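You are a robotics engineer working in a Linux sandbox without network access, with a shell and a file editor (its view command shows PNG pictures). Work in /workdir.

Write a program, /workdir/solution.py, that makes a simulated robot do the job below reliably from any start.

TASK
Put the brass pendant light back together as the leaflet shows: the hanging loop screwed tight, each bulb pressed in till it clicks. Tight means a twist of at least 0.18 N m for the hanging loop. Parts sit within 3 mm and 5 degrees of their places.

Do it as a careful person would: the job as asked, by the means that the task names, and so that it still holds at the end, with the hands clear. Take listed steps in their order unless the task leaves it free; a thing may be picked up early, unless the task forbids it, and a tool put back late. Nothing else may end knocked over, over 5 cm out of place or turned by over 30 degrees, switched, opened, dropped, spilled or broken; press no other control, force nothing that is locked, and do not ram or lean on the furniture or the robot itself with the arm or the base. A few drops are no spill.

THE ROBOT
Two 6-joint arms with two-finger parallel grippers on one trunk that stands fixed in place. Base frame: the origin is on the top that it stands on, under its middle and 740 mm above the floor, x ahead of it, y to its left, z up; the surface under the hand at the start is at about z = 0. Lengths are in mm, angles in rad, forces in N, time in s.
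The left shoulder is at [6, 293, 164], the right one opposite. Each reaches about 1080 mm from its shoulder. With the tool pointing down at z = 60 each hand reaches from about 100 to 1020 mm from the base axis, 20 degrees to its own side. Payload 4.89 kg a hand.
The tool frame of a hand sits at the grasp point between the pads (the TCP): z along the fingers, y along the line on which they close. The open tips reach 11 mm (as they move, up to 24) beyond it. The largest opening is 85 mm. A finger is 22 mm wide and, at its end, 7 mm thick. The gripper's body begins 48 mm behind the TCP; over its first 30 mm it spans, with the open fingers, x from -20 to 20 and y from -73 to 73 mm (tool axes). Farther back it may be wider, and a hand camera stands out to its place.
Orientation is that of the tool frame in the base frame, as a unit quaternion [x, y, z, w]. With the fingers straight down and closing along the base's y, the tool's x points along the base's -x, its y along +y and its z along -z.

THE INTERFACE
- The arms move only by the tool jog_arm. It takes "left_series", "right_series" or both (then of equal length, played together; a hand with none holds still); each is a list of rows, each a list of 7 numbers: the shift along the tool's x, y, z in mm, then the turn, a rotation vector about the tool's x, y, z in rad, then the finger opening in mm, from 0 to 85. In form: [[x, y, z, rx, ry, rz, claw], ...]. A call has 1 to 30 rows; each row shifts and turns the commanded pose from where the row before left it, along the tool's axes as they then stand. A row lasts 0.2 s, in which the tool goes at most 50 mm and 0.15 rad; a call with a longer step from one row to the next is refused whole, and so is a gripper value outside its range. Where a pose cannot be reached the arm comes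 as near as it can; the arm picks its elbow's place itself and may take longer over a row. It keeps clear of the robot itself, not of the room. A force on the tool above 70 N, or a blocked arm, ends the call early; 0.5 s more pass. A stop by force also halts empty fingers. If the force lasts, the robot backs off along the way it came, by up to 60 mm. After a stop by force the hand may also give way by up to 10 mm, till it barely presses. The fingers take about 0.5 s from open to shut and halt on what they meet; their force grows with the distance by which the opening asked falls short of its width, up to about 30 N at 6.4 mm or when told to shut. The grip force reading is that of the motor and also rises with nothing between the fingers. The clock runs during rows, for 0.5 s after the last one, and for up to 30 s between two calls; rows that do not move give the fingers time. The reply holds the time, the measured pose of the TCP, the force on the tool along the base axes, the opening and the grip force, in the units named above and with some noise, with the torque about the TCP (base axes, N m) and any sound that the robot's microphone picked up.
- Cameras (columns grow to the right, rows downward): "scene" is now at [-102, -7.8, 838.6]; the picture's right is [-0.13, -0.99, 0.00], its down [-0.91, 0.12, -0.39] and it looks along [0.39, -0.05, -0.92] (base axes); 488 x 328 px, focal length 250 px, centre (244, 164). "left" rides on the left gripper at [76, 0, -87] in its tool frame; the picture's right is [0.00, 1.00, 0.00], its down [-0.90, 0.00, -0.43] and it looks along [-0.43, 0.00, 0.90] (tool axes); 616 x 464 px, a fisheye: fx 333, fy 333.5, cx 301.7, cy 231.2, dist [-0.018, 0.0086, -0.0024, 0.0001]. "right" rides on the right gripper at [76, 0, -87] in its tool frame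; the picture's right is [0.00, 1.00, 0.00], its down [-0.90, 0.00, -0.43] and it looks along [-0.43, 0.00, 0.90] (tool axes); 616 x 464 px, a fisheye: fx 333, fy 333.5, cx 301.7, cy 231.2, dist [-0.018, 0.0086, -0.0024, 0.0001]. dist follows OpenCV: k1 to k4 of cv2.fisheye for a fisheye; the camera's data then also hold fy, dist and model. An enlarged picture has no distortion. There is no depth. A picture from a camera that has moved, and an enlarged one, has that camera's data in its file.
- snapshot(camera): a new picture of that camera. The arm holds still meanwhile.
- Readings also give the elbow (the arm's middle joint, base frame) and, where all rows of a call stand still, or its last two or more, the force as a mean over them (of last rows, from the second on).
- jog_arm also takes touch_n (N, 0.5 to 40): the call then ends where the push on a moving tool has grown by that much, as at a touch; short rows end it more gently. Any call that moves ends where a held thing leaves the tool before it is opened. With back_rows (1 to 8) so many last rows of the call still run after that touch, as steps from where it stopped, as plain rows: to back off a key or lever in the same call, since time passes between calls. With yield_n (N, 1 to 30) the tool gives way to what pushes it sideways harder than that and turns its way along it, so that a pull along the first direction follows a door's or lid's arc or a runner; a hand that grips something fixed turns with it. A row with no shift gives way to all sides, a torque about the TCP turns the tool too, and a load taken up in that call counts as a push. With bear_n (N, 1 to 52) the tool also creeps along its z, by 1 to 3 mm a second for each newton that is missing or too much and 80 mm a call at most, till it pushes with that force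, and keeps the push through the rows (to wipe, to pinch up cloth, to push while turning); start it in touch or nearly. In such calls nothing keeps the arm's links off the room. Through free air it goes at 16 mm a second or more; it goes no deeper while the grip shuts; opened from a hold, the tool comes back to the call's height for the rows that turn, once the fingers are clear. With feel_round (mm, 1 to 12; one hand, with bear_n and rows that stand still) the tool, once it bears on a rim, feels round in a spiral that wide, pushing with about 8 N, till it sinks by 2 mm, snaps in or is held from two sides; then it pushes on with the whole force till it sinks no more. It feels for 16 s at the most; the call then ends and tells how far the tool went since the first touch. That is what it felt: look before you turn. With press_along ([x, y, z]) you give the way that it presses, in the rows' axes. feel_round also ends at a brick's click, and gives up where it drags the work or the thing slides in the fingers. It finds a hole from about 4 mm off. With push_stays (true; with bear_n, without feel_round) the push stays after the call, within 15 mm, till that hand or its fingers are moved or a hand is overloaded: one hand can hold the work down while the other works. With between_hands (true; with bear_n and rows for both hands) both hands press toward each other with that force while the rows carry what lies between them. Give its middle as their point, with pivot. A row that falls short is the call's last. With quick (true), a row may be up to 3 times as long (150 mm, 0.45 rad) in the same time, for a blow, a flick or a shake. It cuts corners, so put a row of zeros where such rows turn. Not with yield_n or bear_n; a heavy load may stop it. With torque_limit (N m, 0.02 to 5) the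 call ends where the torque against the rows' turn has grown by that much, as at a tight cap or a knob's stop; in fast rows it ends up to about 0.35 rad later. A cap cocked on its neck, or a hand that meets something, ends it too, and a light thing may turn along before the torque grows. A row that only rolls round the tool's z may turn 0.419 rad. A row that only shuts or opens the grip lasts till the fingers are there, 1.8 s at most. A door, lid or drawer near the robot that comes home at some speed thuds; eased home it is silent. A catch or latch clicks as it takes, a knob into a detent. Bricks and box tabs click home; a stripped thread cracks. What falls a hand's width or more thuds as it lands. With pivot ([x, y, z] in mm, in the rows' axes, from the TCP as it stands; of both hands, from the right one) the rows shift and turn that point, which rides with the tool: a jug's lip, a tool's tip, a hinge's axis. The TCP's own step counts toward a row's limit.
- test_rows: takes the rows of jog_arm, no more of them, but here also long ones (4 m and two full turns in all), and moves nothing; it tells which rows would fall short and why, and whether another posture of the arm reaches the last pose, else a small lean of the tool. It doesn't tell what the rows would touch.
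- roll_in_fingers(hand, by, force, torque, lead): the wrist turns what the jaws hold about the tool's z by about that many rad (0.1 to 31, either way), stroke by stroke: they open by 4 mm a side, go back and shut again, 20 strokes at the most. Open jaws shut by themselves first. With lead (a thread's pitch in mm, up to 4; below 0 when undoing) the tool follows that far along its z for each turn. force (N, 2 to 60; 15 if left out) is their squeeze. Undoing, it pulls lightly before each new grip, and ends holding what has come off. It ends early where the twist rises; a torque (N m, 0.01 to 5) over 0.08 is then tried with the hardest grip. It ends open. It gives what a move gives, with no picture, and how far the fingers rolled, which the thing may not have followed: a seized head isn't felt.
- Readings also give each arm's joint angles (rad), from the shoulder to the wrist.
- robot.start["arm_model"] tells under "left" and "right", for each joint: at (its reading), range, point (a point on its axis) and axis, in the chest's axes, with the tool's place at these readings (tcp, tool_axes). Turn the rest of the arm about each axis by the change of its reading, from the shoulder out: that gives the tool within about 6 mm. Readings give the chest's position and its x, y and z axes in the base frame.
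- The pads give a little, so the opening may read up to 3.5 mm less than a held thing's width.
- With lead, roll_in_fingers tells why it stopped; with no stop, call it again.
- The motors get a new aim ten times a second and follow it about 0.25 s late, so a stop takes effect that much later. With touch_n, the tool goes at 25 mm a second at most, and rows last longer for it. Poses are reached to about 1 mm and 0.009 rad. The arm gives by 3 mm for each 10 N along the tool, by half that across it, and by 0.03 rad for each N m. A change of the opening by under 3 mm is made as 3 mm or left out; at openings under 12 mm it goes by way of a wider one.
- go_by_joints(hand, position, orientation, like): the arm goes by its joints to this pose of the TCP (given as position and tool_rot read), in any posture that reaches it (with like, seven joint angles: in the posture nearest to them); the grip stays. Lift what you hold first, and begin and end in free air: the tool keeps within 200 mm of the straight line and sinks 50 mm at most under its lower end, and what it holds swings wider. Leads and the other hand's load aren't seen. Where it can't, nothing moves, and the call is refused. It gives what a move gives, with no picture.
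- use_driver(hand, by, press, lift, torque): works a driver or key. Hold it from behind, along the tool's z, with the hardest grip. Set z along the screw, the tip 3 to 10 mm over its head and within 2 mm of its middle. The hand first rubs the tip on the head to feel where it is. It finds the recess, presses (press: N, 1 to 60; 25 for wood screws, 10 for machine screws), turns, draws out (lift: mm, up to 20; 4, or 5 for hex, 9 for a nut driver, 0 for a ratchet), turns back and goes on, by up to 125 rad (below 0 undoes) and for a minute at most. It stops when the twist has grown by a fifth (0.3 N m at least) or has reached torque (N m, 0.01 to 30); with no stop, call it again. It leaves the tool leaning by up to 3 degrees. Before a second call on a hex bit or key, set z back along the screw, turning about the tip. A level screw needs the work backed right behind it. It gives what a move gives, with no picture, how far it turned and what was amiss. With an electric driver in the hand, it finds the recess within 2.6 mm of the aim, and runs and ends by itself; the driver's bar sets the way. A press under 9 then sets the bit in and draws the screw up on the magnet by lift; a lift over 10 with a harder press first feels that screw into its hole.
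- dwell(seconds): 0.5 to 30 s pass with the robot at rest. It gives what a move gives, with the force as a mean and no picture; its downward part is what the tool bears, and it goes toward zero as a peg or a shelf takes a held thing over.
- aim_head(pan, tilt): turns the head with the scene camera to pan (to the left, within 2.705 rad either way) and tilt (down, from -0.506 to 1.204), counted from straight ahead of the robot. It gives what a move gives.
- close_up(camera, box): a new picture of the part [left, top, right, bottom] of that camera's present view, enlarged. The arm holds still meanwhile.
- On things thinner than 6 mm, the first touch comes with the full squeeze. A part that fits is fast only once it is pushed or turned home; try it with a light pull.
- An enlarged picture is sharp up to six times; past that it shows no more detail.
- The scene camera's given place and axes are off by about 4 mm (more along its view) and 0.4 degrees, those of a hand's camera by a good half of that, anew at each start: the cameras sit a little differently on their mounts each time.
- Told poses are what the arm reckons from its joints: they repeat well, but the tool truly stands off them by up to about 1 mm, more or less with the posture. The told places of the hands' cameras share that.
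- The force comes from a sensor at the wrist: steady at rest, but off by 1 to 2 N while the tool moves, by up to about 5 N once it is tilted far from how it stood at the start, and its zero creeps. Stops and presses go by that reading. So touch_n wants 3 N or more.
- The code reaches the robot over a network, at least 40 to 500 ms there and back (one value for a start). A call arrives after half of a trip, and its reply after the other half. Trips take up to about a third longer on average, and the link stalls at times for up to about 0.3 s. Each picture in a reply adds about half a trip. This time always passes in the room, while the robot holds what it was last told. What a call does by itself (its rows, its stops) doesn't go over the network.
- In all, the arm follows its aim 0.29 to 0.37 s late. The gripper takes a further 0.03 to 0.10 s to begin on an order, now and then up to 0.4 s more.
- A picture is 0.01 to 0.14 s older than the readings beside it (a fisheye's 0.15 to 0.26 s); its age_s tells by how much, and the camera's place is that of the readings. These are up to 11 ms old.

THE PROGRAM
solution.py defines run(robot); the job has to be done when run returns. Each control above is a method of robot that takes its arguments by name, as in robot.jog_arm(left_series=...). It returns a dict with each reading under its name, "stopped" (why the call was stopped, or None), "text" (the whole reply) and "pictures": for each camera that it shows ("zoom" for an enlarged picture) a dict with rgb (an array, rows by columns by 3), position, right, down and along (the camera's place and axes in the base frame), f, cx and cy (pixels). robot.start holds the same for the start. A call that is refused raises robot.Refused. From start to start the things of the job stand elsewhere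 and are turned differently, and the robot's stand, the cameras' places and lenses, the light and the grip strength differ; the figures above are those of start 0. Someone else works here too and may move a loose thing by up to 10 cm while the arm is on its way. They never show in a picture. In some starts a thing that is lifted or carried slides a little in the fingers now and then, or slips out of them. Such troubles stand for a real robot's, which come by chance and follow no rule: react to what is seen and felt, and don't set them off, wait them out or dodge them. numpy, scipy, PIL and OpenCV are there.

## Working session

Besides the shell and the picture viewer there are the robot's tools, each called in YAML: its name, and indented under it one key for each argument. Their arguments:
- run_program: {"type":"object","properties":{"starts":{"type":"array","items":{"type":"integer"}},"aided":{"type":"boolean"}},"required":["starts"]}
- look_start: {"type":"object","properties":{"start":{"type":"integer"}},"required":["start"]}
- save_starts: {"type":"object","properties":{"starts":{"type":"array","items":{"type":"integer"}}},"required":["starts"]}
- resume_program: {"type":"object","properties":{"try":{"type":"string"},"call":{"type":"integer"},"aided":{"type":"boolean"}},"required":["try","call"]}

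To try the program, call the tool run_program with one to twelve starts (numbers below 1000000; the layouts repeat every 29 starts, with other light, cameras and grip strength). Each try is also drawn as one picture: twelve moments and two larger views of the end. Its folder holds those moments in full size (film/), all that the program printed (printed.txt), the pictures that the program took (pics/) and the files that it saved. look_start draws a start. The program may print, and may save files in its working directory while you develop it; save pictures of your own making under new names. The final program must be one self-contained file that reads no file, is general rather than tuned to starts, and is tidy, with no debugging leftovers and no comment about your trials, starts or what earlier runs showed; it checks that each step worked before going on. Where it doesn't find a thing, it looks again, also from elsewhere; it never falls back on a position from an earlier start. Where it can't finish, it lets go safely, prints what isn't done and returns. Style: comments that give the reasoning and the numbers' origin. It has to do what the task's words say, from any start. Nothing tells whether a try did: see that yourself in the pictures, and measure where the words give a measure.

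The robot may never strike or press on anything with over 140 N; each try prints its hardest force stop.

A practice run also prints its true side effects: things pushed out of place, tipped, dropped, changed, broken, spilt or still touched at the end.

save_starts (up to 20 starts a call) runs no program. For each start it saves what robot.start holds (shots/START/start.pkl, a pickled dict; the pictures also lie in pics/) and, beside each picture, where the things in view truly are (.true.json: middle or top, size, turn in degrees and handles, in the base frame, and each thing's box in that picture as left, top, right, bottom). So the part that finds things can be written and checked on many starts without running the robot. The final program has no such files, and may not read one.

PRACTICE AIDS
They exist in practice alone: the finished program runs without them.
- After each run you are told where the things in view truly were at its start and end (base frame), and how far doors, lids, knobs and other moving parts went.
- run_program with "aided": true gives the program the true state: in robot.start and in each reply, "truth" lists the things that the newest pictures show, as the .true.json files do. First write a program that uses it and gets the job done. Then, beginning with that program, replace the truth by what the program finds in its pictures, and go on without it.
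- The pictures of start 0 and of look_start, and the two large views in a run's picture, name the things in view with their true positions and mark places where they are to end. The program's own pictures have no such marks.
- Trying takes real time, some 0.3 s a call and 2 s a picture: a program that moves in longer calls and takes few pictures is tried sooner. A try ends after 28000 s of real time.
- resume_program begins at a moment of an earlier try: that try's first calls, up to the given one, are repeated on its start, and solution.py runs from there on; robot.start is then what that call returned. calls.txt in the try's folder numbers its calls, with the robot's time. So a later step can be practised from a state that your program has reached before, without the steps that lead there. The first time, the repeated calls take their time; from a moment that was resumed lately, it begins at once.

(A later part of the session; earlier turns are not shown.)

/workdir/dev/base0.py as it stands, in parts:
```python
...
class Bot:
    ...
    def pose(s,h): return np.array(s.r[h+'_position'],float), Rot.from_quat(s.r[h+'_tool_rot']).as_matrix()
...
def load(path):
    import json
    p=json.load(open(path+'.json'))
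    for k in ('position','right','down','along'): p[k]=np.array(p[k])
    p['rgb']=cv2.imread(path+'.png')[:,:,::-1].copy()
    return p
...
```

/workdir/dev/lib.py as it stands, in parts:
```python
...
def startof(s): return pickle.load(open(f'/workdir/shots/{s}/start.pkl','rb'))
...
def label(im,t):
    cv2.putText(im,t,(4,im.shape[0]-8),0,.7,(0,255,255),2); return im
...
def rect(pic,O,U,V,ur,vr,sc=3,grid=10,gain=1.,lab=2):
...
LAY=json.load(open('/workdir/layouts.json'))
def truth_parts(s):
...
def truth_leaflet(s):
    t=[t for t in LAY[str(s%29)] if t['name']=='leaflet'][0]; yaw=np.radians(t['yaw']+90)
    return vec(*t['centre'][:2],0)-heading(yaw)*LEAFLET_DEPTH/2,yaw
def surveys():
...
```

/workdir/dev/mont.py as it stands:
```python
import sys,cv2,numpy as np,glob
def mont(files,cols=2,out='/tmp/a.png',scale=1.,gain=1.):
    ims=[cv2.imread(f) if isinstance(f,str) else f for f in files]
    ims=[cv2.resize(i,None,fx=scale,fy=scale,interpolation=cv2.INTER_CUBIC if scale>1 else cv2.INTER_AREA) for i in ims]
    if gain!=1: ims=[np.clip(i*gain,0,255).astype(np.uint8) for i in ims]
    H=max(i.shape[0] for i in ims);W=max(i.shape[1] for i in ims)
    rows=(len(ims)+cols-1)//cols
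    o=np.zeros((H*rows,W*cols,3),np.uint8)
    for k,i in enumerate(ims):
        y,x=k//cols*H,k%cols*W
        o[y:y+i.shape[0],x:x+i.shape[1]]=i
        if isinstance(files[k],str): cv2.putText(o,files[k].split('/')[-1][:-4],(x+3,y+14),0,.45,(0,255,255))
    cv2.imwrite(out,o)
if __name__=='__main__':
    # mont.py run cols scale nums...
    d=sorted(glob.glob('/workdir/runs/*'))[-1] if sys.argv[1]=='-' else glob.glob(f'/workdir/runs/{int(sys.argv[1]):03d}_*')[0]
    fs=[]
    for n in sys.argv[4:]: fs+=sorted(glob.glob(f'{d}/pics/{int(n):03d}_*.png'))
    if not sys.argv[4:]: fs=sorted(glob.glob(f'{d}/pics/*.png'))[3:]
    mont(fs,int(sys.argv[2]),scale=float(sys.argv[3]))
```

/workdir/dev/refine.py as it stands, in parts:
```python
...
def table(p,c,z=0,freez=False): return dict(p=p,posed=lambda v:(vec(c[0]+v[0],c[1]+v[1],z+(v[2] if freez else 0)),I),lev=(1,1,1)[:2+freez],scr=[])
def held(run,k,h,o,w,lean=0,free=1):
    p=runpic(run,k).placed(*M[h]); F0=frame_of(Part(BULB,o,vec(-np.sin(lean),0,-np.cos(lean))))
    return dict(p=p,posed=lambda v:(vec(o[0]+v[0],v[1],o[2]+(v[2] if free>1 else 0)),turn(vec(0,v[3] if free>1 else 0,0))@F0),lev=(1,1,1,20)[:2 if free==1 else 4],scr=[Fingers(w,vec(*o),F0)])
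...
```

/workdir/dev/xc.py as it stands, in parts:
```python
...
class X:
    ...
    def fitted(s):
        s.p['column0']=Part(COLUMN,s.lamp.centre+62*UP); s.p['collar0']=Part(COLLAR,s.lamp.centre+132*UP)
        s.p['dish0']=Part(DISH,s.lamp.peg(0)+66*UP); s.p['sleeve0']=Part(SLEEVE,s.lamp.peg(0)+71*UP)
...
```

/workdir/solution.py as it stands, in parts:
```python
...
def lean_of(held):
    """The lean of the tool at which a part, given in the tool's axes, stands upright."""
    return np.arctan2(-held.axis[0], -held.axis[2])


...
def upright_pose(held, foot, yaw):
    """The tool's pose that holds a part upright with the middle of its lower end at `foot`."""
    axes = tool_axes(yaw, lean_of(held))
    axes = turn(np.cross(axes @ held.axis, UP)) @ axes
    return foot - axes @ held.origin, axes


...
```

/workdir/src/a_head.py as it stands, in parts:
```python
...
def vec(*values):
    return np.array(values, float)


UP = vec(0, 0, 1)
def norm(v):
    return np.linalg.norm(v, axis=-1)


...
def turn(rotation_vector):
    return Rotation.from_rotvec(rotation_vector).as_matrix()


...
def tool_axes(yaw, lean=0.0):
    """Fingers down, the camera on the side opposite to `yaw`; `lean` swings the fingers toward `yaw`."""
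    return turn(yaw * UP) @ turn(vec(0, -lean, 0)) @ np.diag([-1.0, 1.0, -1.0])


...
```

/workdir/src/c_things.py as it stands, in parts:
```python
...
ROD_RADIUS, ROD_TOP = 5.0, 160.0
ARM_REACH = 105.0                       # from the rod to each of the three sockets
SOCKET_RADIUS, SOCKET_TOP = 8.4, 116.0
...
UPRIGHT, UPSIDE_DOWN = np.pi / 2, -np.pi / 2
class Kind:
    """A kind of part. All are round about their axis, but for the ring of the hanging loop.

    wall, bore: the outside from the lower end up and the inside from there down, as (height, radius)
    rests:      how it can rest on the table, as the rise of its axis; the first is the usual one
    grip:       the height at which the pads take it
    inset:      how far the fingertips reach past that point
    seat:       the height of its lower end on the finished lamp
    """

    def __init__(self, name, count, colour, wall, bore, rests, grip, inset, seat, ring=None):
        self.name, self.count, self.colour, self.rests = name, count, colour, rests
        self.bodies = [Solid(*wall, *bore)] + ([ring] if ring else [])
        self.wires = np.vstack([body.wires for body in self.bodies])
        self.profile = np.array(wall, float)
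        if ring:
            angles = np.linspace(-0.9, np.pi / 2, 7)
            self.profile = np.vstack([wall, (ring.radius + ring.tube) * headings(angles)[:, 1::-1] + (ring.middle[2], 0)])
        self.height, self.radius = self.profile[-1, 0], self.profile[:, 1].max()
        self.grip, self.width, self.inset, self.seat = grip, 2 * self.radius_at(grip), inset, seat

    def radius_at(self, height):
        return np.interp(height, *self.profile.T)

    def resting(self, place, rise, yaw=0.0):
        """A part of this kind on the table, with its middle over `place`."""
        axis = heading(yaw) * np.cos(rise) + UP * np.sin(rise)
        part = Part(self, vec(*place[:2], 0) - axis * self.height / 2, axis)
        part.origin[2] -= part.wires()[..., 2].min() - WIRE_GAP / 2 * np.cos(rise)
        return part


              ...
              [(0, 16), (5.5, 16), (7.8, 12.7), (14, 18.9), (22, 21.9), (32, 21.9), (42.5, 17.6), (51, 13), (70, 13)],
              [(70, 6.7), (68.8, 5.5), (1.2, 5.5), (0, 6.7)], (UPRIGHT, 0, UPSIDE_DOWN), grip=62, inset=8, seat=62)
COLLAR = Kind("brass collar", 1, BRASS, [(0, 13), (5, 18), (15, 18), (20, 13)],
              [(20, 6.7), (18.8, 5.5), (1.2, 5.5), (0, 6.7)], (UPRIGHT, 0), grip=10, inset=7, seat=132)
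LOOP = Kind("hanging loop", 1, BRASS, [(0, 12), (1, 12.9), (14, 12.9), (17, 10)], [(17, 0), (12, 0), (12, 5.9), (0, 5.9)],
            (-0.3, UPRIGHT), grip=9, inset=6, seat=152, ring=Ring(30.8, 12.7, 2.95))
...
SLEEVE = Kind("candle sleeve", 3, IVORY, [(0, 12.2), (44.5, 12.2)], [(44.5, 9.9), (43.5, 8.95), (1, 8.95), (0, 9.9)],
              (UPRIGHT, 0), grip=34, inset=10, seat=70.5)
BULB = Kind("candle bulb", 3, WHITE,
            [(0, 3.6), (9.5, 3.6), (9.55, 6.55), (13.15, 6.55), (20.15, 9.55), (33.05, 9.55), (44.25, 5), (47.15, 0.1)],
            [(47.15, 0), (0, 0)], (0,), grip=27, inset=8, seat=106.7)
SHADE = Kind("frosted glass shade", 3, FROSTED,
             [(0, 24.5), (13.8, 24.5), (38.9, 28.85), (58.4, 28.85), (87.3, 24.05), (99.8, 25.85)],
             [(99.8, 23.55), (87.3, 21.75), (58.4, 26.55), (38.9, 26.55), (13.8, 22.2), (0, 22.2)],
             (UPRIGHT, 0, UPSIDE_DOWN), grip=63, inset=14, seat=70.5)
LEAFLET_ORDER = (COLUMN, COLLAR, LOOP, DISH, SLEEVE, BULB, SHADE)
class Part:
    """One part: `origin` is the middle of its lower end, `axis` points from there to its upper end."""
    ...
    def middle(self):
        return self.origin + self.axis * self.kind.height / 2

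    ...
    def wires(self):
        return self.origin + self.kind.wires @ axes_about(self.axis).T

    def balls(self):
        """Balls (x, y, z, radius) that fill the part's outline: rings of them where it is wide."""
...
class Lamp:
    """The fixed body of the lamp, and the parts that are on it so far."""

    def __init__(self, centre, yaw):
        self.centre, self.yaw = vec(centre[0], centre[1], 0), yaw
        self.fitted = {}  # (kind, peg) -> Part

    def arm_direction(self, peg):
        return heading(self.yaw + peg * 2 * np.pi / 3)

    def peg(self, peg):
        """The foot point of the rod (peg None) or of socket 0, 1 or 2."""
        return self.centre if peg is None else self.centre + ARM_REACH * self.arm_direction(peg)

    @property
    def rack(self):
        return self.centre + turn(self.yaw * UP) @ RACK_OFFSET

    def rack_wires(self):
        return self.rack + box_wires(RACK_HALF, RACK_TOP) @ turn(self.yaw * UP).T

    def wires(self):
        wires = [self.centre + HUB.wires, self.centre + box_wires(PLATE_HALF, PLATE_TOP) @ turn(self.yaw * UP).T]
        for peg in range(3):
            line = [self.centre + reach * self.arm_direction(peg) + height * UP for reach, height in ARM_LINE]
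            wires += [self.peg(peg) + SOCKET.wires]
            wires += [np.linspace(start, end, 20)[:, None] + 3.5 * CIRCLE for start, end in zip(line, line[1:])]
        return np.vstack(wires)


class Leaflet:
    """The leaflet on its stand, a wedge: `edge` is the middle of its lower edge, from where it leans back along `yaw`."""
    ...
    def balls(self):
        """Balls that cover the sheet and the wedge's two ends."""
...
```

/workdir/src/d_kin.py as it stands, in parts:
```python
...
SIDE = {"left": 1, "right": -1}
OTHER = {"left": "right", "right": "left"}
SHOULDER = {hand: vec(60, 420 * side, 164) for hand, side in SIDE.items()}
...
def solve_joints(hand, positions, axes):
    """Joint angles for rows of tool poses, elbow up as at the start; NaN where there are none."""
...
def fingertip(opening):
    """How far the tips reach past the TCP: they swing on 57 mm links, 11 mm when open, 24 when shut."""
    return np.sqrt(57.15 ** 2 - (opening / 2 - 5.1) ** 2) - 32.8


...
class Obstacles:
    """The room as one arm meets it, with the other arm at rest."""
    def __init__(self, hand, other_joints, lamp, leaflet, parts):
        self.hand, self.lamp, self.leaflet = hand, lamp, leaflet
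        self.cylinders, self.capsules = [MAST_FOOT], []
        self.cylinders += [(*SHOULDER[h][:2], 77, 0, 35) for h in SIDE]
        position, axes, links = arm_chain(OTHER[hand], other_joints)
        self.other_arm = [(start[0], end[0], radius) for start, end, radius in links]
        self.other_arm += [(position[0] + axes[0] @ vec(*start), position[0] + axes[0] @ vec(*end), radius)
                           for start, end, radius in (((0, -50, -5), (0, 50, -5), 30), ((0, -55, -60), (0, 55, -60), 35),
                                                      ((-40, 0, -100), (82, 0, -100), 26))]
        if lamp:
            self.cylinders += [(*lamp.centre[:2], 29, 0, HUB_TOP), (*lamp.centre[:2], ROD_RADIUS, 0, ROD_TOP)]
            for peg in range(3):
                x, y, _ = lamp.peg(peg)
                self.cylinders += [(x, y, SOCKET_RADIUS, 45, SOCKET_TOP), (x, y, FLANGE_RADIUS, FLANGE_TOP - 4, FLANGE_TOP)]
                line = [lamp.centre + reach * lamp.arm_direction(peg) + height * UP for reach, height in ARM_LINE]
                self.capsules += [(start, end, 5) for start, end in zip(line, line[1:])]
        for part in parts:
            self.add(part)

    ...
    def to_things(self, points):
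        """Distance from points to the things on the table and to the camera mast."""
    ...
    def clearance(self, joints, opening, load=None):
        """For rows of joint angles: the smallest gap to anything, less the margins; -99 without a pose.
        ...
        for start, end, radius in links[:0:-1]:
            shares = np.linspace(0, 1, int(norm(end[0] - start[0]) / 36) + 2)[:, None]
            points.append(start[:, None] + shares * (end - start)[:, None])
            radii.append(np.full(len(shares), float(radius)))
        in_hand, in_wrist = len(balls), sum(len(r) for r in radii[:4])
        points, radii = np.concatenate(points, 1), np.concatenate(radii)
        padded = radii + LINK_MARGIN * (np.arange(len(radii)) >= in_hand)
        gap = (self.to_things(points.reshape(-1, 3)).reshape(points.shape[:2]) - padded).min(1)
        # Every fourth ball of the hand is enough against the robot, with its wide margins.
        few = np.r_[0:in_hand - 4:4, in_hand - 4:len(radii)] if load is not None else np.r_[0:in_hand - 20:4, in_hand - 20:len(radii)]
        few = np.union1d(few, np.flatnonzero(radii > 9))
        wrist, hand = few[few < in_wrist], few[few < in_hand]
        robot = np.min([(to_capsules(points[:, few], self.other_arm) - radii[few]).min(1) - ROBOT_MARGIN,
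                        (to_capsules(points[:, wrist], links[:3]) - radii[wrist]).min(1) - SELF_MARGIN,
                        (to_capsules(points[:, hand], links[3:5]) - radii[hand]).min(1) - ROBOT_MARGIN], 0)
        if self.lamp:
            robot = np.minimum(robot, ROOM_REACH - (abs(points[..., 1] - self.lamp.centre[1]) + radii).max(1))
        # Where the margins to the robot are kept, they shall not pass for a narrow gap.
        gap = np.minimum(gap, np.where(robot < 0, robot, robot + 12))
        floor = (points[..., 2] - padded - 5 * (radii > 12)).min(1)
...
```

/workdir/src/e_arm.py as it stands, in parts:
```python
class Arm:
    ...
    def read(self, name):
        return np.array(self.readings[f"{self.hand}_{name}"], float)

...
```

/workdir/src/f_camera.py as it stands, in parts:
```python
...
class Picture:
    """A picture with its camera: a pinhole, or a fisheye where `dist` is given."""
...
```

```bash
cd /workdir; python3 - <<'E'
p='/workdir/src/c_things.py'; s=open(p).read()
s=s.replace("grip:       the height at which the pads take it","grips:      the heights at which the pads can take it, the best first")
s=s.replace("rests, grip, inset, seat, ring=None","rests, grips, inset, seat, ring=None")
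s=s.replace("self.grip, self.width, self.inset, self.seat = grip, 2 * self.radius_at(grip), inset, seat","self.grips, self.inset, self.seat = grips, inset, seat\n        self.either_way_up = np.allclose(self.profile, (self.profile * (-1, 1) + (self.height, 0))[::-1])")
s=s.replace("grip=62,","grips=(62, 27),").replace("grip=10,","grips=(10,),").replace("grip=9,","grips=(9,),").replace("grip=8,","grips=(8,),").replace("grip=34,","grips=(34, 22),").replace("grip=27,","grips=(27,),").replace("grip=63,","grips=(63, 40),")
s=s.replace('''    def resting(self''','''    def width_at(self, grip):
        return 2 * self.radius_at(grip + np.arange(-6, 7)).max()

    def resting(self''')
s=s.replace('''    """The fixed body of the lamp, and the parts that are on it so far."""''','''    """The fixed body of the lamp."""''').replace("        self.fitted = {}  # (kind, peg) -> Part\n","")
open(p,'w').write(s)
p='/workdir/src/d_kin.py'; s=open(p).read()
a=s.index("        # Every fourth ball"); b=s.index("        wrist, hand = few")
s=s[:a]+"""        # Every fourth of the small balls is enough against the robot, with its wide margins.
        few = np.flatnonzero((radii > 9) | (np.arange(len(radii)) % 4 == 0))
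"""+s[b:]
open(p,'w').write(s)
E
cat > src/h_plan.py <<'E'
# ----------------------------------------------------------------------------------------------
# Plans: how to take a part, and how to bring it onto its peg or to a better place on the table
# ----------------------------------------------------------------------------------------------

PAD_HALF = 11.0
TRAVEL_HEIGHT = 118.0   # above the tallest loose part, wherever someone may have put it
TIGHT_GAP, GOOD_GAP = 2.0, 9.0
YAWS = np.arange(24) * np.pi / 12
PARKED = {hand: (vec(400, 500 * side, 410), tool_axes(0, -0.35)) for hand, side in SIDE.items()}


def lean_of(held):
    """The lean of the tool at which a part, given in the tool's axes, stands upright."""
    return np.arctan2(-held.axis[0], -held.axis[2])


def upright_pose(held, foot, yaw):
    """The tool's pose that holds a part upright with the middle of its lower end at `foot`."""
    axes = tool_axes(yaw, lean_of(held))
    axes = turn(np.cross(axes @ held.axis, UP)) @ axes
    return foot - axes @ held.origin, axes


def carried(held, position, axes):
    """A part given in the tool's axes, with the tool at this pose."""
    return Part(held.kind, position + axes @ held.origin, axes @ held.axis)


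def awkward(joints):
    """A small cost, in mm of gap, for a wrist that is wound up or bent far."""
    return 0.3 * joints[..., 5] ** 2 + 1.5 * (joints[..., 4] - np.pi / 2) ** 2


class Way:
    """A way between a pose and free air: a first leg (often none), then straight up.

    gap: the least room that the arm has on it; corners: the shifts from the pose
    """

    def __init__(self, room, position, axes, opening, load=None, rise=None, legs=None):
        self.gap = -99.0
        rise = rise or max(TRAVEL_HEIGHT + 20 - position[2], 70)
        if legs is None:
            legs = [0 * UP, -45 * axes[:, 2]] + [reach * out + 3 * UP for reach in (25, 55) for out in CIRCLE[::2]]
        for leg in legs:
            corners = [leg, leg * (1, 1, 0) + rise * UP]
            shifts = np.vstack([np.linspace(0 * UP, leg, int(norm(leg) / 7) + 1)[:-1],
                                leg + np.outer(np.linspace(0, 1, 11) ** 1.4, corners[1] - leg)])
            joints = solve_joints(room.hand, position + shifts, axes)
            if not abs(np.diff(joints, axis=0)).max() < 0.4:
                continue
            gaps = room.clearance(joints, opening)
            if load is not None:
                # The part may touch its neighbour where it lies; then it shall come no nearer.
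                points = position + shifts[:, None] + load[:, :3] @ axes.T
                own = (room.to_things(points.reshape(-1, 3)).reshape(points.shape[:2]) - load[:, 3]).min(1)
                gaps = np.minimum(gaps, own + max(5 - own[0], 0))
            if gaps.min() > self.gap + 1.5 or self.gap < TIGHT_GAP <= gaps.min():
                self.gap, self.corners, self.joints = gaps.min(), corners, joints[-1]
            if self.gap > min(gaps[0] - 1, 4):
                break


class Grasp:
    """The tool's pose to take a part at the height `grip`; `held` is the part in the tool's axes."""

    def __init__(self, part, grip, axes):
        self.part, self.grip, self.axes = part, grip, axes
        self.width = part.kind.width_at(grip)
        point = part.origin + grip * part.axis
        # The grip point lies `aside` from the pad's lower long edge and `inset` from its end;
        # nearer to that corner where the corner would else come within 1 mm of the table.
        sine, cosine = abs(axes[2, 0]), -axes[2, 2]
        room = point[2] - 1 - abs(axes[2, 1]) * (self.width / 2 + 11)
        aside, inset = PAD_HALF, part.kind.inset
        if aside * sine + inset * cosine > room:
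            aside = np.clip(room / max(2 * sine, 1e-6), 5, PAD_HALF)
            inset = max((room - aside * sine) / cosine, 2.5)
        self.position = point - axes @ vec(np.sign(axes[2, 0]) * (aside - PAD_HALF), 0, fingertip(self.width) - inset)
        self.held = Part(part.kind, (part.origin - self.position) @ axes, part.axis @ axes)

    def find_ways(self, room, room_with_part):
        """Finds the opening and the ways in and out. Returns the least gap on them."""
        self.hand, self.gap = room.hand, -99.0
        joints = solve_joints(room.hand, self.position, self.axes)
        # The fingers open 7 mm wide of the part on either side, or 4 mm where there is little room.
        wide, narrow = (room.clearance(joints, self.width + extra)[0] for extra in (14, 8))
        self.opening = self.width + (14 if wide > min(narrow - 1, 5) else 8)
        self.way_in = Way(room_with_part, self.position, self.axes, self.opening)
        if self.way_in.gap >= TIGHT_GAP:
            self.way_out = Way(room, self.position, self.axes, self.width, self.held.balls())
            self.gap = min(self.way_in.gap, self.way_out.gap)
        return self.gap


def grasp_families(part):
    """Pairs of a cost and of grasps that all hold the part alike, the cheapest first."""
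    kind, families = part.kind, []
    ends = [part] + ([Part(kind, part.origin + kind.height * part.axis, -part.axis)] if kind.either_way_up else [])
    for part, (rank, grip), tilt in itertools.product(ends, enumerate(kind.grips), np.radians(np.arange(-60, 61, 15))):
        if part.standing:
            turned = [tool_axes(yaw, tilt) for yaw in YAWS]
            if part.axis[2] > 0 or not kind.either_way_up:
                families.append((2 * rank + 4 * abs(tilt), [Grasp(part, grip, axes) for axes in turned]))
            continue
        for yaw in np.arctan2(part.axis[1], part.axis[0]) + vec(0, np.pi):
            grasps = [Grasp(part, grip, turn(roll * part.axis) @ tool_axes(yaw, tilt)) for roll in (0, -0.15, 0.15, -0.3, 0.3)]
            # Half way is best: the hand then leans as much at the lamp as at the table.
            families.append((2 * rank + 2 * abs(abs(lean_of(grasps[0].held)) - np.pi / 4), grasps))
    return sorted(families, key=lambda family: family[0])


class Placing:
    """The tool's yaw at a peg, with the way along which the open hand leaves again."""

    def __init__(self, peg, yaw, gap, way_off):
        self.peg, self.yaw, self.gap, self.way_off = peg, yaw, gap, way_off


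def entry_height(kind):
    """The height at which a part's lower end begins to pass over what is on its peg."""
    return BULB.seat + BULB.height if kind is SHADE else ROD_TOP if kind.count == 1 else SOCKET_TOP


class Scene:
    """What is known of the table, and the plans that follow from it."""

    def __init__(self, table, lamp, leaflet):
        self.table, self.lamp, self.leaflet = table, lamp, leaflet
        self.loose, self.fitted = [], {}  # parts on the table; (kind, peg) -> part on the lamp

    def changed(self, gone=(), added=(), fitted=()):
        """A copy without some loose parts, with others, and with more parts on the lamp."""
        scene = copy.copy(self)
        scene.loose = [part for part in self.loose if part not in gone] + list(added)
        scene.fitted = {**self.fitted, **{key: self.seated(*key) for key in fitted}}
        return scene

    def seated(self, kind, peg):
        return Part(kind, self.lamp.peg(peg) + kind.seat * UP)

    def open_pegs(self, kind):
        return [peg for peg in ([None] if kind.count == 1 else range(3)) if (kind, peg) not in self.fitted]

    def room(self, hand, other_joints=None):
        """The obstacles for one hand; the other one is parked unless its joint angles are given."""
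        if other_joints is None:
            other_joints = solve_joints(OTHER[hand], *PARKED[OTHER[hand]])[0]
        return Obstacles(hand, other_joints, self.lamp, self.leaflet, self.loose + list(self.fitted.values()))

    def best_grasp(self, hand, part, grasps):
        """The freest of these grasps, or None."""
        room, whole = self.changed(gone=[part]).room(hand), self.room(hand)
        joints = solve_joints(hand, [g.position for g in grasps], np.array([g.axes for g in grasps]))
        gaps = room.clearance(joints, grasps[0].width + 8)
        costs = awkward(joints) + [12 * abs(g.axes[2, 1]) for g in grasps]
        best = None
        for i in np.argsort(np.nan_to_num(costs) - np.minimum(gaps, GOOD_GAP + 6))[:5]:
            if gaps[i] >= TIGHT_GAP and grasps[i].find_ways(room, whole) >= TIGHT_GAP:
                grasp = grasps[i]
                # The way in counts the part itself, which is 4 to 7 mm from the fingers.
                grasp.merit = min(gaps[i], GOOD_GAP) + min(grasp.gap, 5) - costs[i] - 2 * bool(norm(grasp.way_out.corners[0]))
                if best is None or grasp.merit > best.merit:
                    best = grasp
                if grasp.gap > 4:
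                    break
        return best

    def placings(self, hand, held, width, pegs):
        """The ways to bring a held part down onto one of the pegs, the freest first."""
        kind, room, found = held.kind, self.room(hand), []
        travel = entry_height(kind) + 15 - kind.seat
        for peg in pegs:
            seated = self.seated(kind, peg)
            others = Obstacles(hand, room.other_joints, None, self.leaflet, self.loose)
            if (others.to_things(seated.balls()[:, :3]) - seated.balls()[:, 3]).min() < TIGHT_GAP:
                continue
            poses = [upright_pose(held, seated.origin, yaw) for yaw in YAWS]
            joints = solve_joints(hand, *map(np.array, zip(*poses)))
            gaps = room.clearance(joints, width + 8)
            merits = np.minimum(gaps, GOOD_GAP) - np.nan_to_num(awkward(joints))
            after = self.changed(fitted=[(kind, peg)]).room(hand)
            for i in [i for i in np.argsort(-merits) if gaps[i] >= TIGHT_GAP][:3]:
                position, axes = poses[i]
                down = Way(room, position, axes, width, rise=travel, legs=[0 * UP])
                off = Way(after, position, axes, width + 12, rise=70, legs=[-45 * axes[:, 2], 0 * UP])
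                if min(down.gap, off.gap) >= TIGHT_GAP:
                    found.append((merits[i], Placing(peg, YAWS[i], gaps[i], off)))
        return [placing for _, placing in sorted(found, key=lambda pair: -pair[0])]

    def hands_for(self, part):
        return sorted(SIDE, key=lambda hand: -SIDE[hand] * (part.middle[1] + 0.3 * self.lamp.centre[1]))

    def direct_plan(self, part, pegs, refused=lambda grasp: False):
        """The best (merit, grasp, placing) that brings a part straight onto one of the pegs, or None."""
        best, families, rest = None, grasp_families(part), self.changed(gone=[part])
        options = [(cost + 2 * rank, hand, grasps) for rank, hand in enumerate(self.hands_for(part)) for cost, grasps in families
                   if abs(lean_of(grasps[0].held)) < 1.95]
        for cost, hand, grasps in sorted(options, key=lambda option: option[0]):
            if best and best[0] > 2 * GOOD_GAP + 2 - cost:
                break
            grasp = self.best_grasp(hand, part, grasps)
            if grasp and not refused(grasp):
                for placing in rest.placings(hand, grasp.held, grasp.width, pegs)[:1]:
                    merit = grasp.merit + min(placing.gap, GOOD_GAP) - cost
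                    if best is None or merit > best[0]:
                        best = merit, grasp, placing
        return best

    def free_spots(self, near):
        """Places on the table with room all round, those close to `near` first."""
        places = TABLE_GRID[::10, ::10].reshape(-1, 3)
        places = places[(places[:, 0] > 150) & ((places[:, :2] > self.table[0] + 90) & (places[:, :2] < self.table[1] - 90)).all(1)]
        room = self.room("left")
        space = np.min([room.to_things(places + height * UP) for height in (10, 70)]
                       + [norm(places - self.lamp.centre) - ARM_REACH - 40]
                       + [norm((places - SHOULDER[hand])[:, :2]) - 170 for hand in SIDE], 0)
        order = np.argsort(norm(places - near * (1, 1, 0)) - 4 * np.minimum(space, 100))
        chosen = []
        for place in places[order][space[order] > 50]:
            if all(norm(place - other) > 70 for other in chosen):
                chosen.append(place)
        return chosen[:6]

    def layings(self, hand, held, width, axes, near):
        """Yields (pose, way, part) for putting down a part that was taken with the tool at `axes`.

        It is stood up if the grasp allows that, else laid down, else left as it was.
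        """
        kind, room, rise_now = held.kind, self.room(hand), np.arcsin(np.clip((axes @ held.axis)[2], -1, 1))
        for rise in kind.rests:
            tilted = [axes] if abs(rise - rise_now) < 0.1 else \
                [tool_axes(0, lean_of(held) + side * (UPRIGHT - rise)) for side in ((1,) if rise == UPRIGHT else (1, -1))]
            for place in self.free_spots(near):
                for turned in (t for t in tilted if t[2, 2] < -0.4):
                    every = np.array([turn(yaw * UP) @ turned for yaw in YAWS[::2]])
                    parts = [kind.resting(place, rise, np.arctan2(*(a @ held.axis)[1::-1])) for a in every]
                    positions = np.array([part.origin - a @ held.origin for part, a in zip(parts, every)])
                    joints = solve_joints(hand, positions, every)
                    for i in np.argsort(awkward(joints)):
                        way = Way(room, positions[i], every[i], width + 14, legs=[0 * UP])
                        if way.gap > GOOD_GAP:
                            yield (positions[i], every[i]), way, parts[i]

    def shift_plan(self, part, good, refused=lambda grasp: False):
        """A (grasp, part as put down) after which `good(scene, that part)` holds, or None."""
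        rest, grasps = self.changed(gone=[part]), []
        for hand, (_, family) in itertools.product(SIDE, grasp_families(part)):
            grasp = self.best_grasp(hand, part, [copy.copy(g) for g in family])
            if grasp and not refused(grasp):
                grasps.append(grasp)
        for grasp in sorted(grasps, key=lambda g: -g.merit - 3 * g.axes[2, 2] ** 2)[:8]:
            for _, _, laid in itertools.islice(rest.layings(grasp.hand, grasp.held, grasp.width, grasp.axes, part.middle), 0, 24):
                if good(rest.changed(added=[laid]), laid):
                    return grasp, laid
        return None


E
sed -i 's/        self.hand, self.lamp, self.leaflet = hand, lamp, leaflet/        self.hand, self.other_joints, self.lamp, self.leaflet = hand, other_joints, lamp, leaflet/' src/d_kin.py
cat >> dev/lib.py <<'E'
LAMPS=json.load(open('/workdir/lamps.json'))
def truth_scene(s):
    c=vec(*LAMPS[str(s%29)]); sc=Scene(np.array([c+(-386,-604),c+(404,606)]),Lamp(c,0.),Leaflet(*truth_leaflet(s))); sc.loose=truth_parts(s); return sc
def short(k): return k.name.split()[-1]
E
cat > dev/p1.py <<'E'
from lib import *
for s in map(int,sys.argv[1:]):
    sc=truth_scene(s); t=time.time(); o=[]
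    for kind in LEAFLET_ORDER:
        for n in range(kind.count):
            c=[(sc.direct_plan(p,sc.open_pegs(kind)),p) for p in sc.loose if p.kind is kind]
            ok=[x for x in c if x[0]]
            if ok:
                (m,g,pl),p=max(ok,key=lambda x:x[0][0]); peg=pl.peg
                if m<13 or not p.standing: o.append(f"{short(kind)}:{g.hand[0]}{np.degrees(lean_of(g.held)):.0f}m{m:.0f}g{g.gap:.0f}")
            else:
                p=c[0][1]; peg=sc.open_pegs(kind)[0]
                any_=[1 for h in SIDE for _,f in grasp_families(p) if sc.best_grasp(h,p,f)]
                o.append(f"**{short(kind)}{p.middle[:2].round()} picks {len(any_)}**")
            sc=sc.changed(gone=[p],fitted=[(kind,peg)])
    print(s,*o,round(time.time()-t),flush=True)
E
cd dev; export OMP_NUM_THREADS=1 OPENBLAS_NUM_THREADS=1; (timeout 500 python3 p1.py 0 1 2 3 4 5 > /tmp/o1 2>&1 & timeout 500 python3 p1.py 6 7 8 9 10 11 > /tmp/o2 2>&1; wait); cat /tmp/o1 /tmp/o2
```

```text
Traceback (most recent call last):
  File "/workdir/dev/p1.py", line 2, in <module>
    for s in map(int,sys.argv[1:]):
                     ^^^
NameError: name 'sys' is not defined. Did you forget to import 'sys'?
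Traceback (most recent call last):
  File "/workdir/dev/p1.py", line 2, in <module>
    for s in map(int,sys.argv[1:]):
                     ^^^
NameError: name 'sys' is not defined. Did you forget to import 'sys'?
```

```bash
cd /workdir/dev; sed -i '1s/.*/import glob, os, sys\nos.environ["OMP_NUM_THREADS"]=os.environ["OPENBLAS_NUM_THREADS"]="1"/' lib.py; cat > par.sh <<'E'
#!/bin/bash
# par.sh script args...: splits the args over two processes
s=$1; shift; a=(); b=(); i=0; for x in "$@"; do if ((i++%2)); then b+=($x); else a+=($x); fi; done
cd /workdir/dev; timeout 560 python3 $s ${a[@]} > /tmp/o1 2>&1 & timeout 560 python3 $s ${b[@]} > /tmp/o2 2>&1; wait; cat /tmp/o1 /tmp/o2
E
chmod +x par.sh; ./par.sh p1.py 0 1 2 3 4 5 6 7 8 9 10 11
```

```text
0 **loop[ 314. -379.] picks 17** bulb:r-90m19g6 bulb:r-105m17g6 **bulb[ 210. -483.] picks 7** 29
2 **loop[ 407. -175.] picks 15** bulb:r-90m21g6 bulb:r45m19g5 bulb:r45m19g6 23
4 **loop[ 127. -160.] picks 18** bulb:r45m20g6 **bulb[209. -85.] picks 1** **bulb[ 164. -264.] picks 1** 15
6 **loop[ 374. -501.] picks 11** bulb:r60m21g6 bulb:r60m20g6 **bulb[  23. -268.] picks 11** 16
8 **loop[ 540. -282.] picks 23** bulb:r75m19g6 bulb:r-90m17g6 bulb:r-90m17g6 17
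10 **loop[233. -27.] picks 0** bulb:l-75m21g6 bulb:r-105m17g6 bulb:l-90m16g6 35
1 **loop[283.   9.] picks 6** bulb:r45m21g6 bulb:l45m20g6 bulb:r45m18g5 17
3 **loop[143. -75.] picks 17** **dish[299. 422.] picks 15** bulb:r75m21g6 bulb:r-45m21g6 bulb:r45m21g6 17
5 **loop[155. -82.] picks 9** bulb:r45m21g6 bulb:r-90m19g6 bulb:r-90m16g6 23
7 **loop[206. -39.] picks 18** bulb:r-60m21g6 bulb:r45m20g6 **bulb[233.  73.] picks 1** 14
9 **loop[ 345. -164.] picks 22** bulb:r-60m20g6 bulb:r75m20g6 bulb:r-60m18g6 23
11 **loop[ 150. -179.] picks 13** bulb:r-90m21g6 bulb:r-90m19g6 **bulb[ 221. -184.] picks 0** 11
```

```bash
cd /workdir; sed -i 's/grips=(9,), inset=6, seat=152/grips=(9,), inset=6, seat=159/' src/c_things.py; cat > dev/p1.py <<'E'
from lib import *
def picks(sc,p): 
    g=[g for h in SIDE for _,f in grasp_families(p) for g in [sc.best_grasp(h,p,f)] if g]
    return f"{len(g)}/{max([x.gap for x in g],default=0):.0f}"
for s in map(int,sys.argv[1:]):
    sc=sc0=truth_scene(s); t=time.time(); o=[]
    for kind in LEAFLET_ORDER:
        for n in range(kind.count):
            c=[(sc.direct_plan(p,sc.open_pegs(kind)),p) for p in sc.loose if p.kind is kind]
            ok=[x for x in c if x[0]]
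            if ok:
                (m,g,pl),p=max(ok,key=lambda x:x[0][0]); peg=pl.peg
                if m<15 or g.gap<3.5 or kind is LOOP: o.append(f"{short(kind)}:{g.hand[0]}{np.degrees(lean_of(g.held)):.0f}m{m:.0f}g{g.gap:.0f}")
            else:
                p=c[0][1]; peg=sc.open_pegs(kind)[0]
                o.append(f"**{short(kind)}{p.middle[:2].round()} now {picks(sc,p)} first {picks(sc0,p)}**")
            sc=sc.changed(gone=[p],fitted=[(kind,peg)])
    print(s,*o,flush=True)
E
dev/par.sh p1.py $(seq 0 28) | sort -n
```

```text
0 loop:l-92m8g3 **bulb[ 210. -483.] now 7/6 first 7/6**
1 collar:r-30m15g5 **loop[283.   9.] now 6/5 first 6/5**
2 **loop[ 407. -175.] now 15/5 first 12/5**
3 loop:l77m17g4 **dish[299. 422.] now 15/7 first 15/7**
4 loop:r77m17g4 **bulb[209. -85.] now 1/3 first 13/6** **bulb[ 164. -264.] now 1/6 first 1/6**
5 **loop[155. -82.] now 9/5 first 11/5**
6 loop:r-92m17g4 **bulb[  23. -268.] now 11/6 first 11/6**
7 loop:r-92m12g4 **bulb[233.  73.] now 1/3 first 3/3**
8 loop:r-77m17g4
9 loop:l-92m16g4
10 **loop[233. -27.] now 0/0 first 0/0**
11 loop:r-92m15g4 **bulb[ 221. -184.] now 0/0 first 2/2**
12 loop:r47m13g4 **dish[ 33. 188.] now 15/7 first 15/7** bulb:r-90m12g2
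13 **loop[  26. -105.] now 19/5 first 19/5** **sleeve[181. -53.] now 0/0 first 4/3** **bulb[113.  -9.] now 0/0 first 1/2**
14 **loop[402.  92.] now 4/5 first 4/5** **bulb[225. -66.] now 10/6 first 14/6**
15 loop:r-92m17g4 **dish[ 292. -110.] now 0/0 first 0/0** **bulb[ 173. -392.] now 0/0 first 0/0** **bulb[219. -67.] now 7/6 first 13/6**
16 loop:r77m14g5 **dish[132. 112.] now 15/7 first 15/7** **bulb[223.  31.] now 0/0 first 0/0**
17 loop:r-92m15g4
18 loop:l-92m16g4 **dish[318.  26.] now 16/7 first 16/7**
19 loop:r-77m17g4 **bulb[ 206. -265.] now 0/0 first 2/5**
20 loop:l-92m12g4 **bulb[245. -98.] now 0/0 first 0/0**
21 loop:l62m16g4 **bulb[234. 130.] now 0/0 first 0/0**
22 **loop[ 115. -274.] now 6/5 first 6/5** **bulb[323. -94.] now 2/3 first 6/4**
23 loop:l62m17g4
24 loop:r62m17g4 bulb:l-60m16g-99
25 loop:r62m18g4 **bulb[ 256. -179.] now 0/0 first 0/0**
26 loop:l77m16g4 **bulb[ 183. -208.] now 0/0 first 0/0**
27 loop:l-92m15g4 bulb:l-90m9g2 **bulb[ 262. -276.] now 0/0 first 0/0**
28 loop:r-92m17g4
```

```bash
cd /workdir; cat > dev/p2.py <<'E'
from lib import *
def top(sc,c,R=110,px=1.5,extra=()):
    n=int(2*R*px); im=np.full((n,n,3),40,np.uint8)
    def P(w): return np.round(16*np.stack([n/2-(w[...,1]-c[1])*px,n/2-(w[...,0]-c[0])*px],-1)).astype(np.int32)
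    W=[(sc.lamp.wires(),(0,170,220)),(sc.lamp.rack_wires(),(40,90,170))]+[(p.wires(),(255,255,255) if norm(p.middle[:2]-c[:2])<8 else (120,200,120)) for p in sc.loose]+[(p.wires(),(220,120,220)) for p in sc.fitted.values()]
    W+=[(np.array([SHOULDER[h]*(1,1,0)+r*CIRCLE for r in (77,64)]),(255,150,0)) for h in SIDE]+[(53*CIRCLE[None],(255,150,0))]
    for z,w,col in sorted([(x[:,2].mean(),x,col) for w,col in W for x in w],key=lambda t:t[0]): cv2.polylines(im,[P(w)],True,tuple(v*(.45+.55*min(z,120)/120) if col[0]<255 else v for v in col),2,cv2.LINE_AA,4)
    for b in extra: cv2.circle(im,P(b[:3]).tolist(),int(16*b[3]*px),(0,0,255),1,cv2.LINE_AA,4)
    return im
if __name__=='__main__':
  C=[(10,233,-27),(11,221,-184),(13,181,-53),(13,113,-9),(15,292,-110),(15,173,-392),(16,223,31),(19,206,-265),(20,245,-98),(21,234,130),(25,256,-179),(26,183,-208),(27,262,-276),(7,233,73),(4,164,-264)]
  mont([label(top(truth_scene(s),vec(x,y),95),str(s)) for s,x,y in C],5)
E
cd dev; python3 p2.py
```

```text
(no output)
```

View /tmp/a.png

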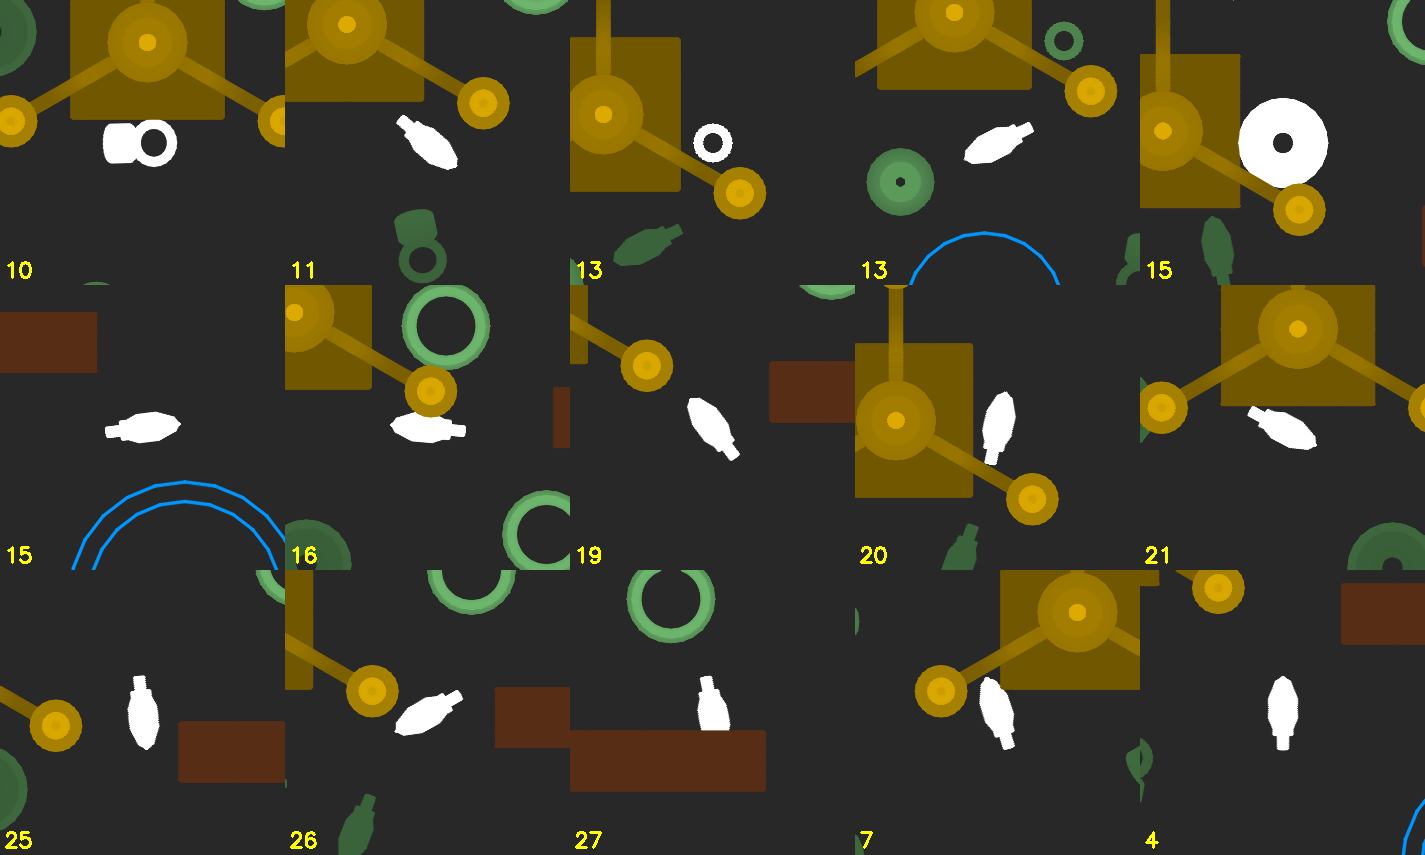

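```bash
cd /workdir; python3 - <<'E'
import sys; sys.path.insert(0,'dev')
from lib import *
print([ (t['centre'],t['yaw'],t['tilt']) for t in LAY['27'] if t['name']=='candle bulb'])
for s in range(29):
    for f in glob.glob(f'shots/{s}/pics/*.true.json'):
        r=[t for t in json.load(open(f))['things'] if 'rack' in t['name']]
        if r: print(s,LAMPS[str(s)],r[0]['centre'],r[0]['size'],r[0]['yaw']); break
ims=[]
for c in ('right','scene'):
    p=Picture(startof(27)['pictures'][c]); ims.append(rect(p,(0,0,10),(0,-1,0),(1,0,0),(100,360),(170,370),sc=2,gain=1.3))
for s,v in surveys():
    if s==9: ims.append(rect(v[7][2],(0,0,14),(0,-1,0),(1,0,0),(150,410),(130,330),sc=2,gain=1.3))
mont(ims,3)
E
```

```text
[([397.0, -40.0, 10.0], 48.0, 90), ([133.0, -76.0, 10.0], 175.0, 90), ([262.0, -276.0, 10.0], 11.0, 90)]
```

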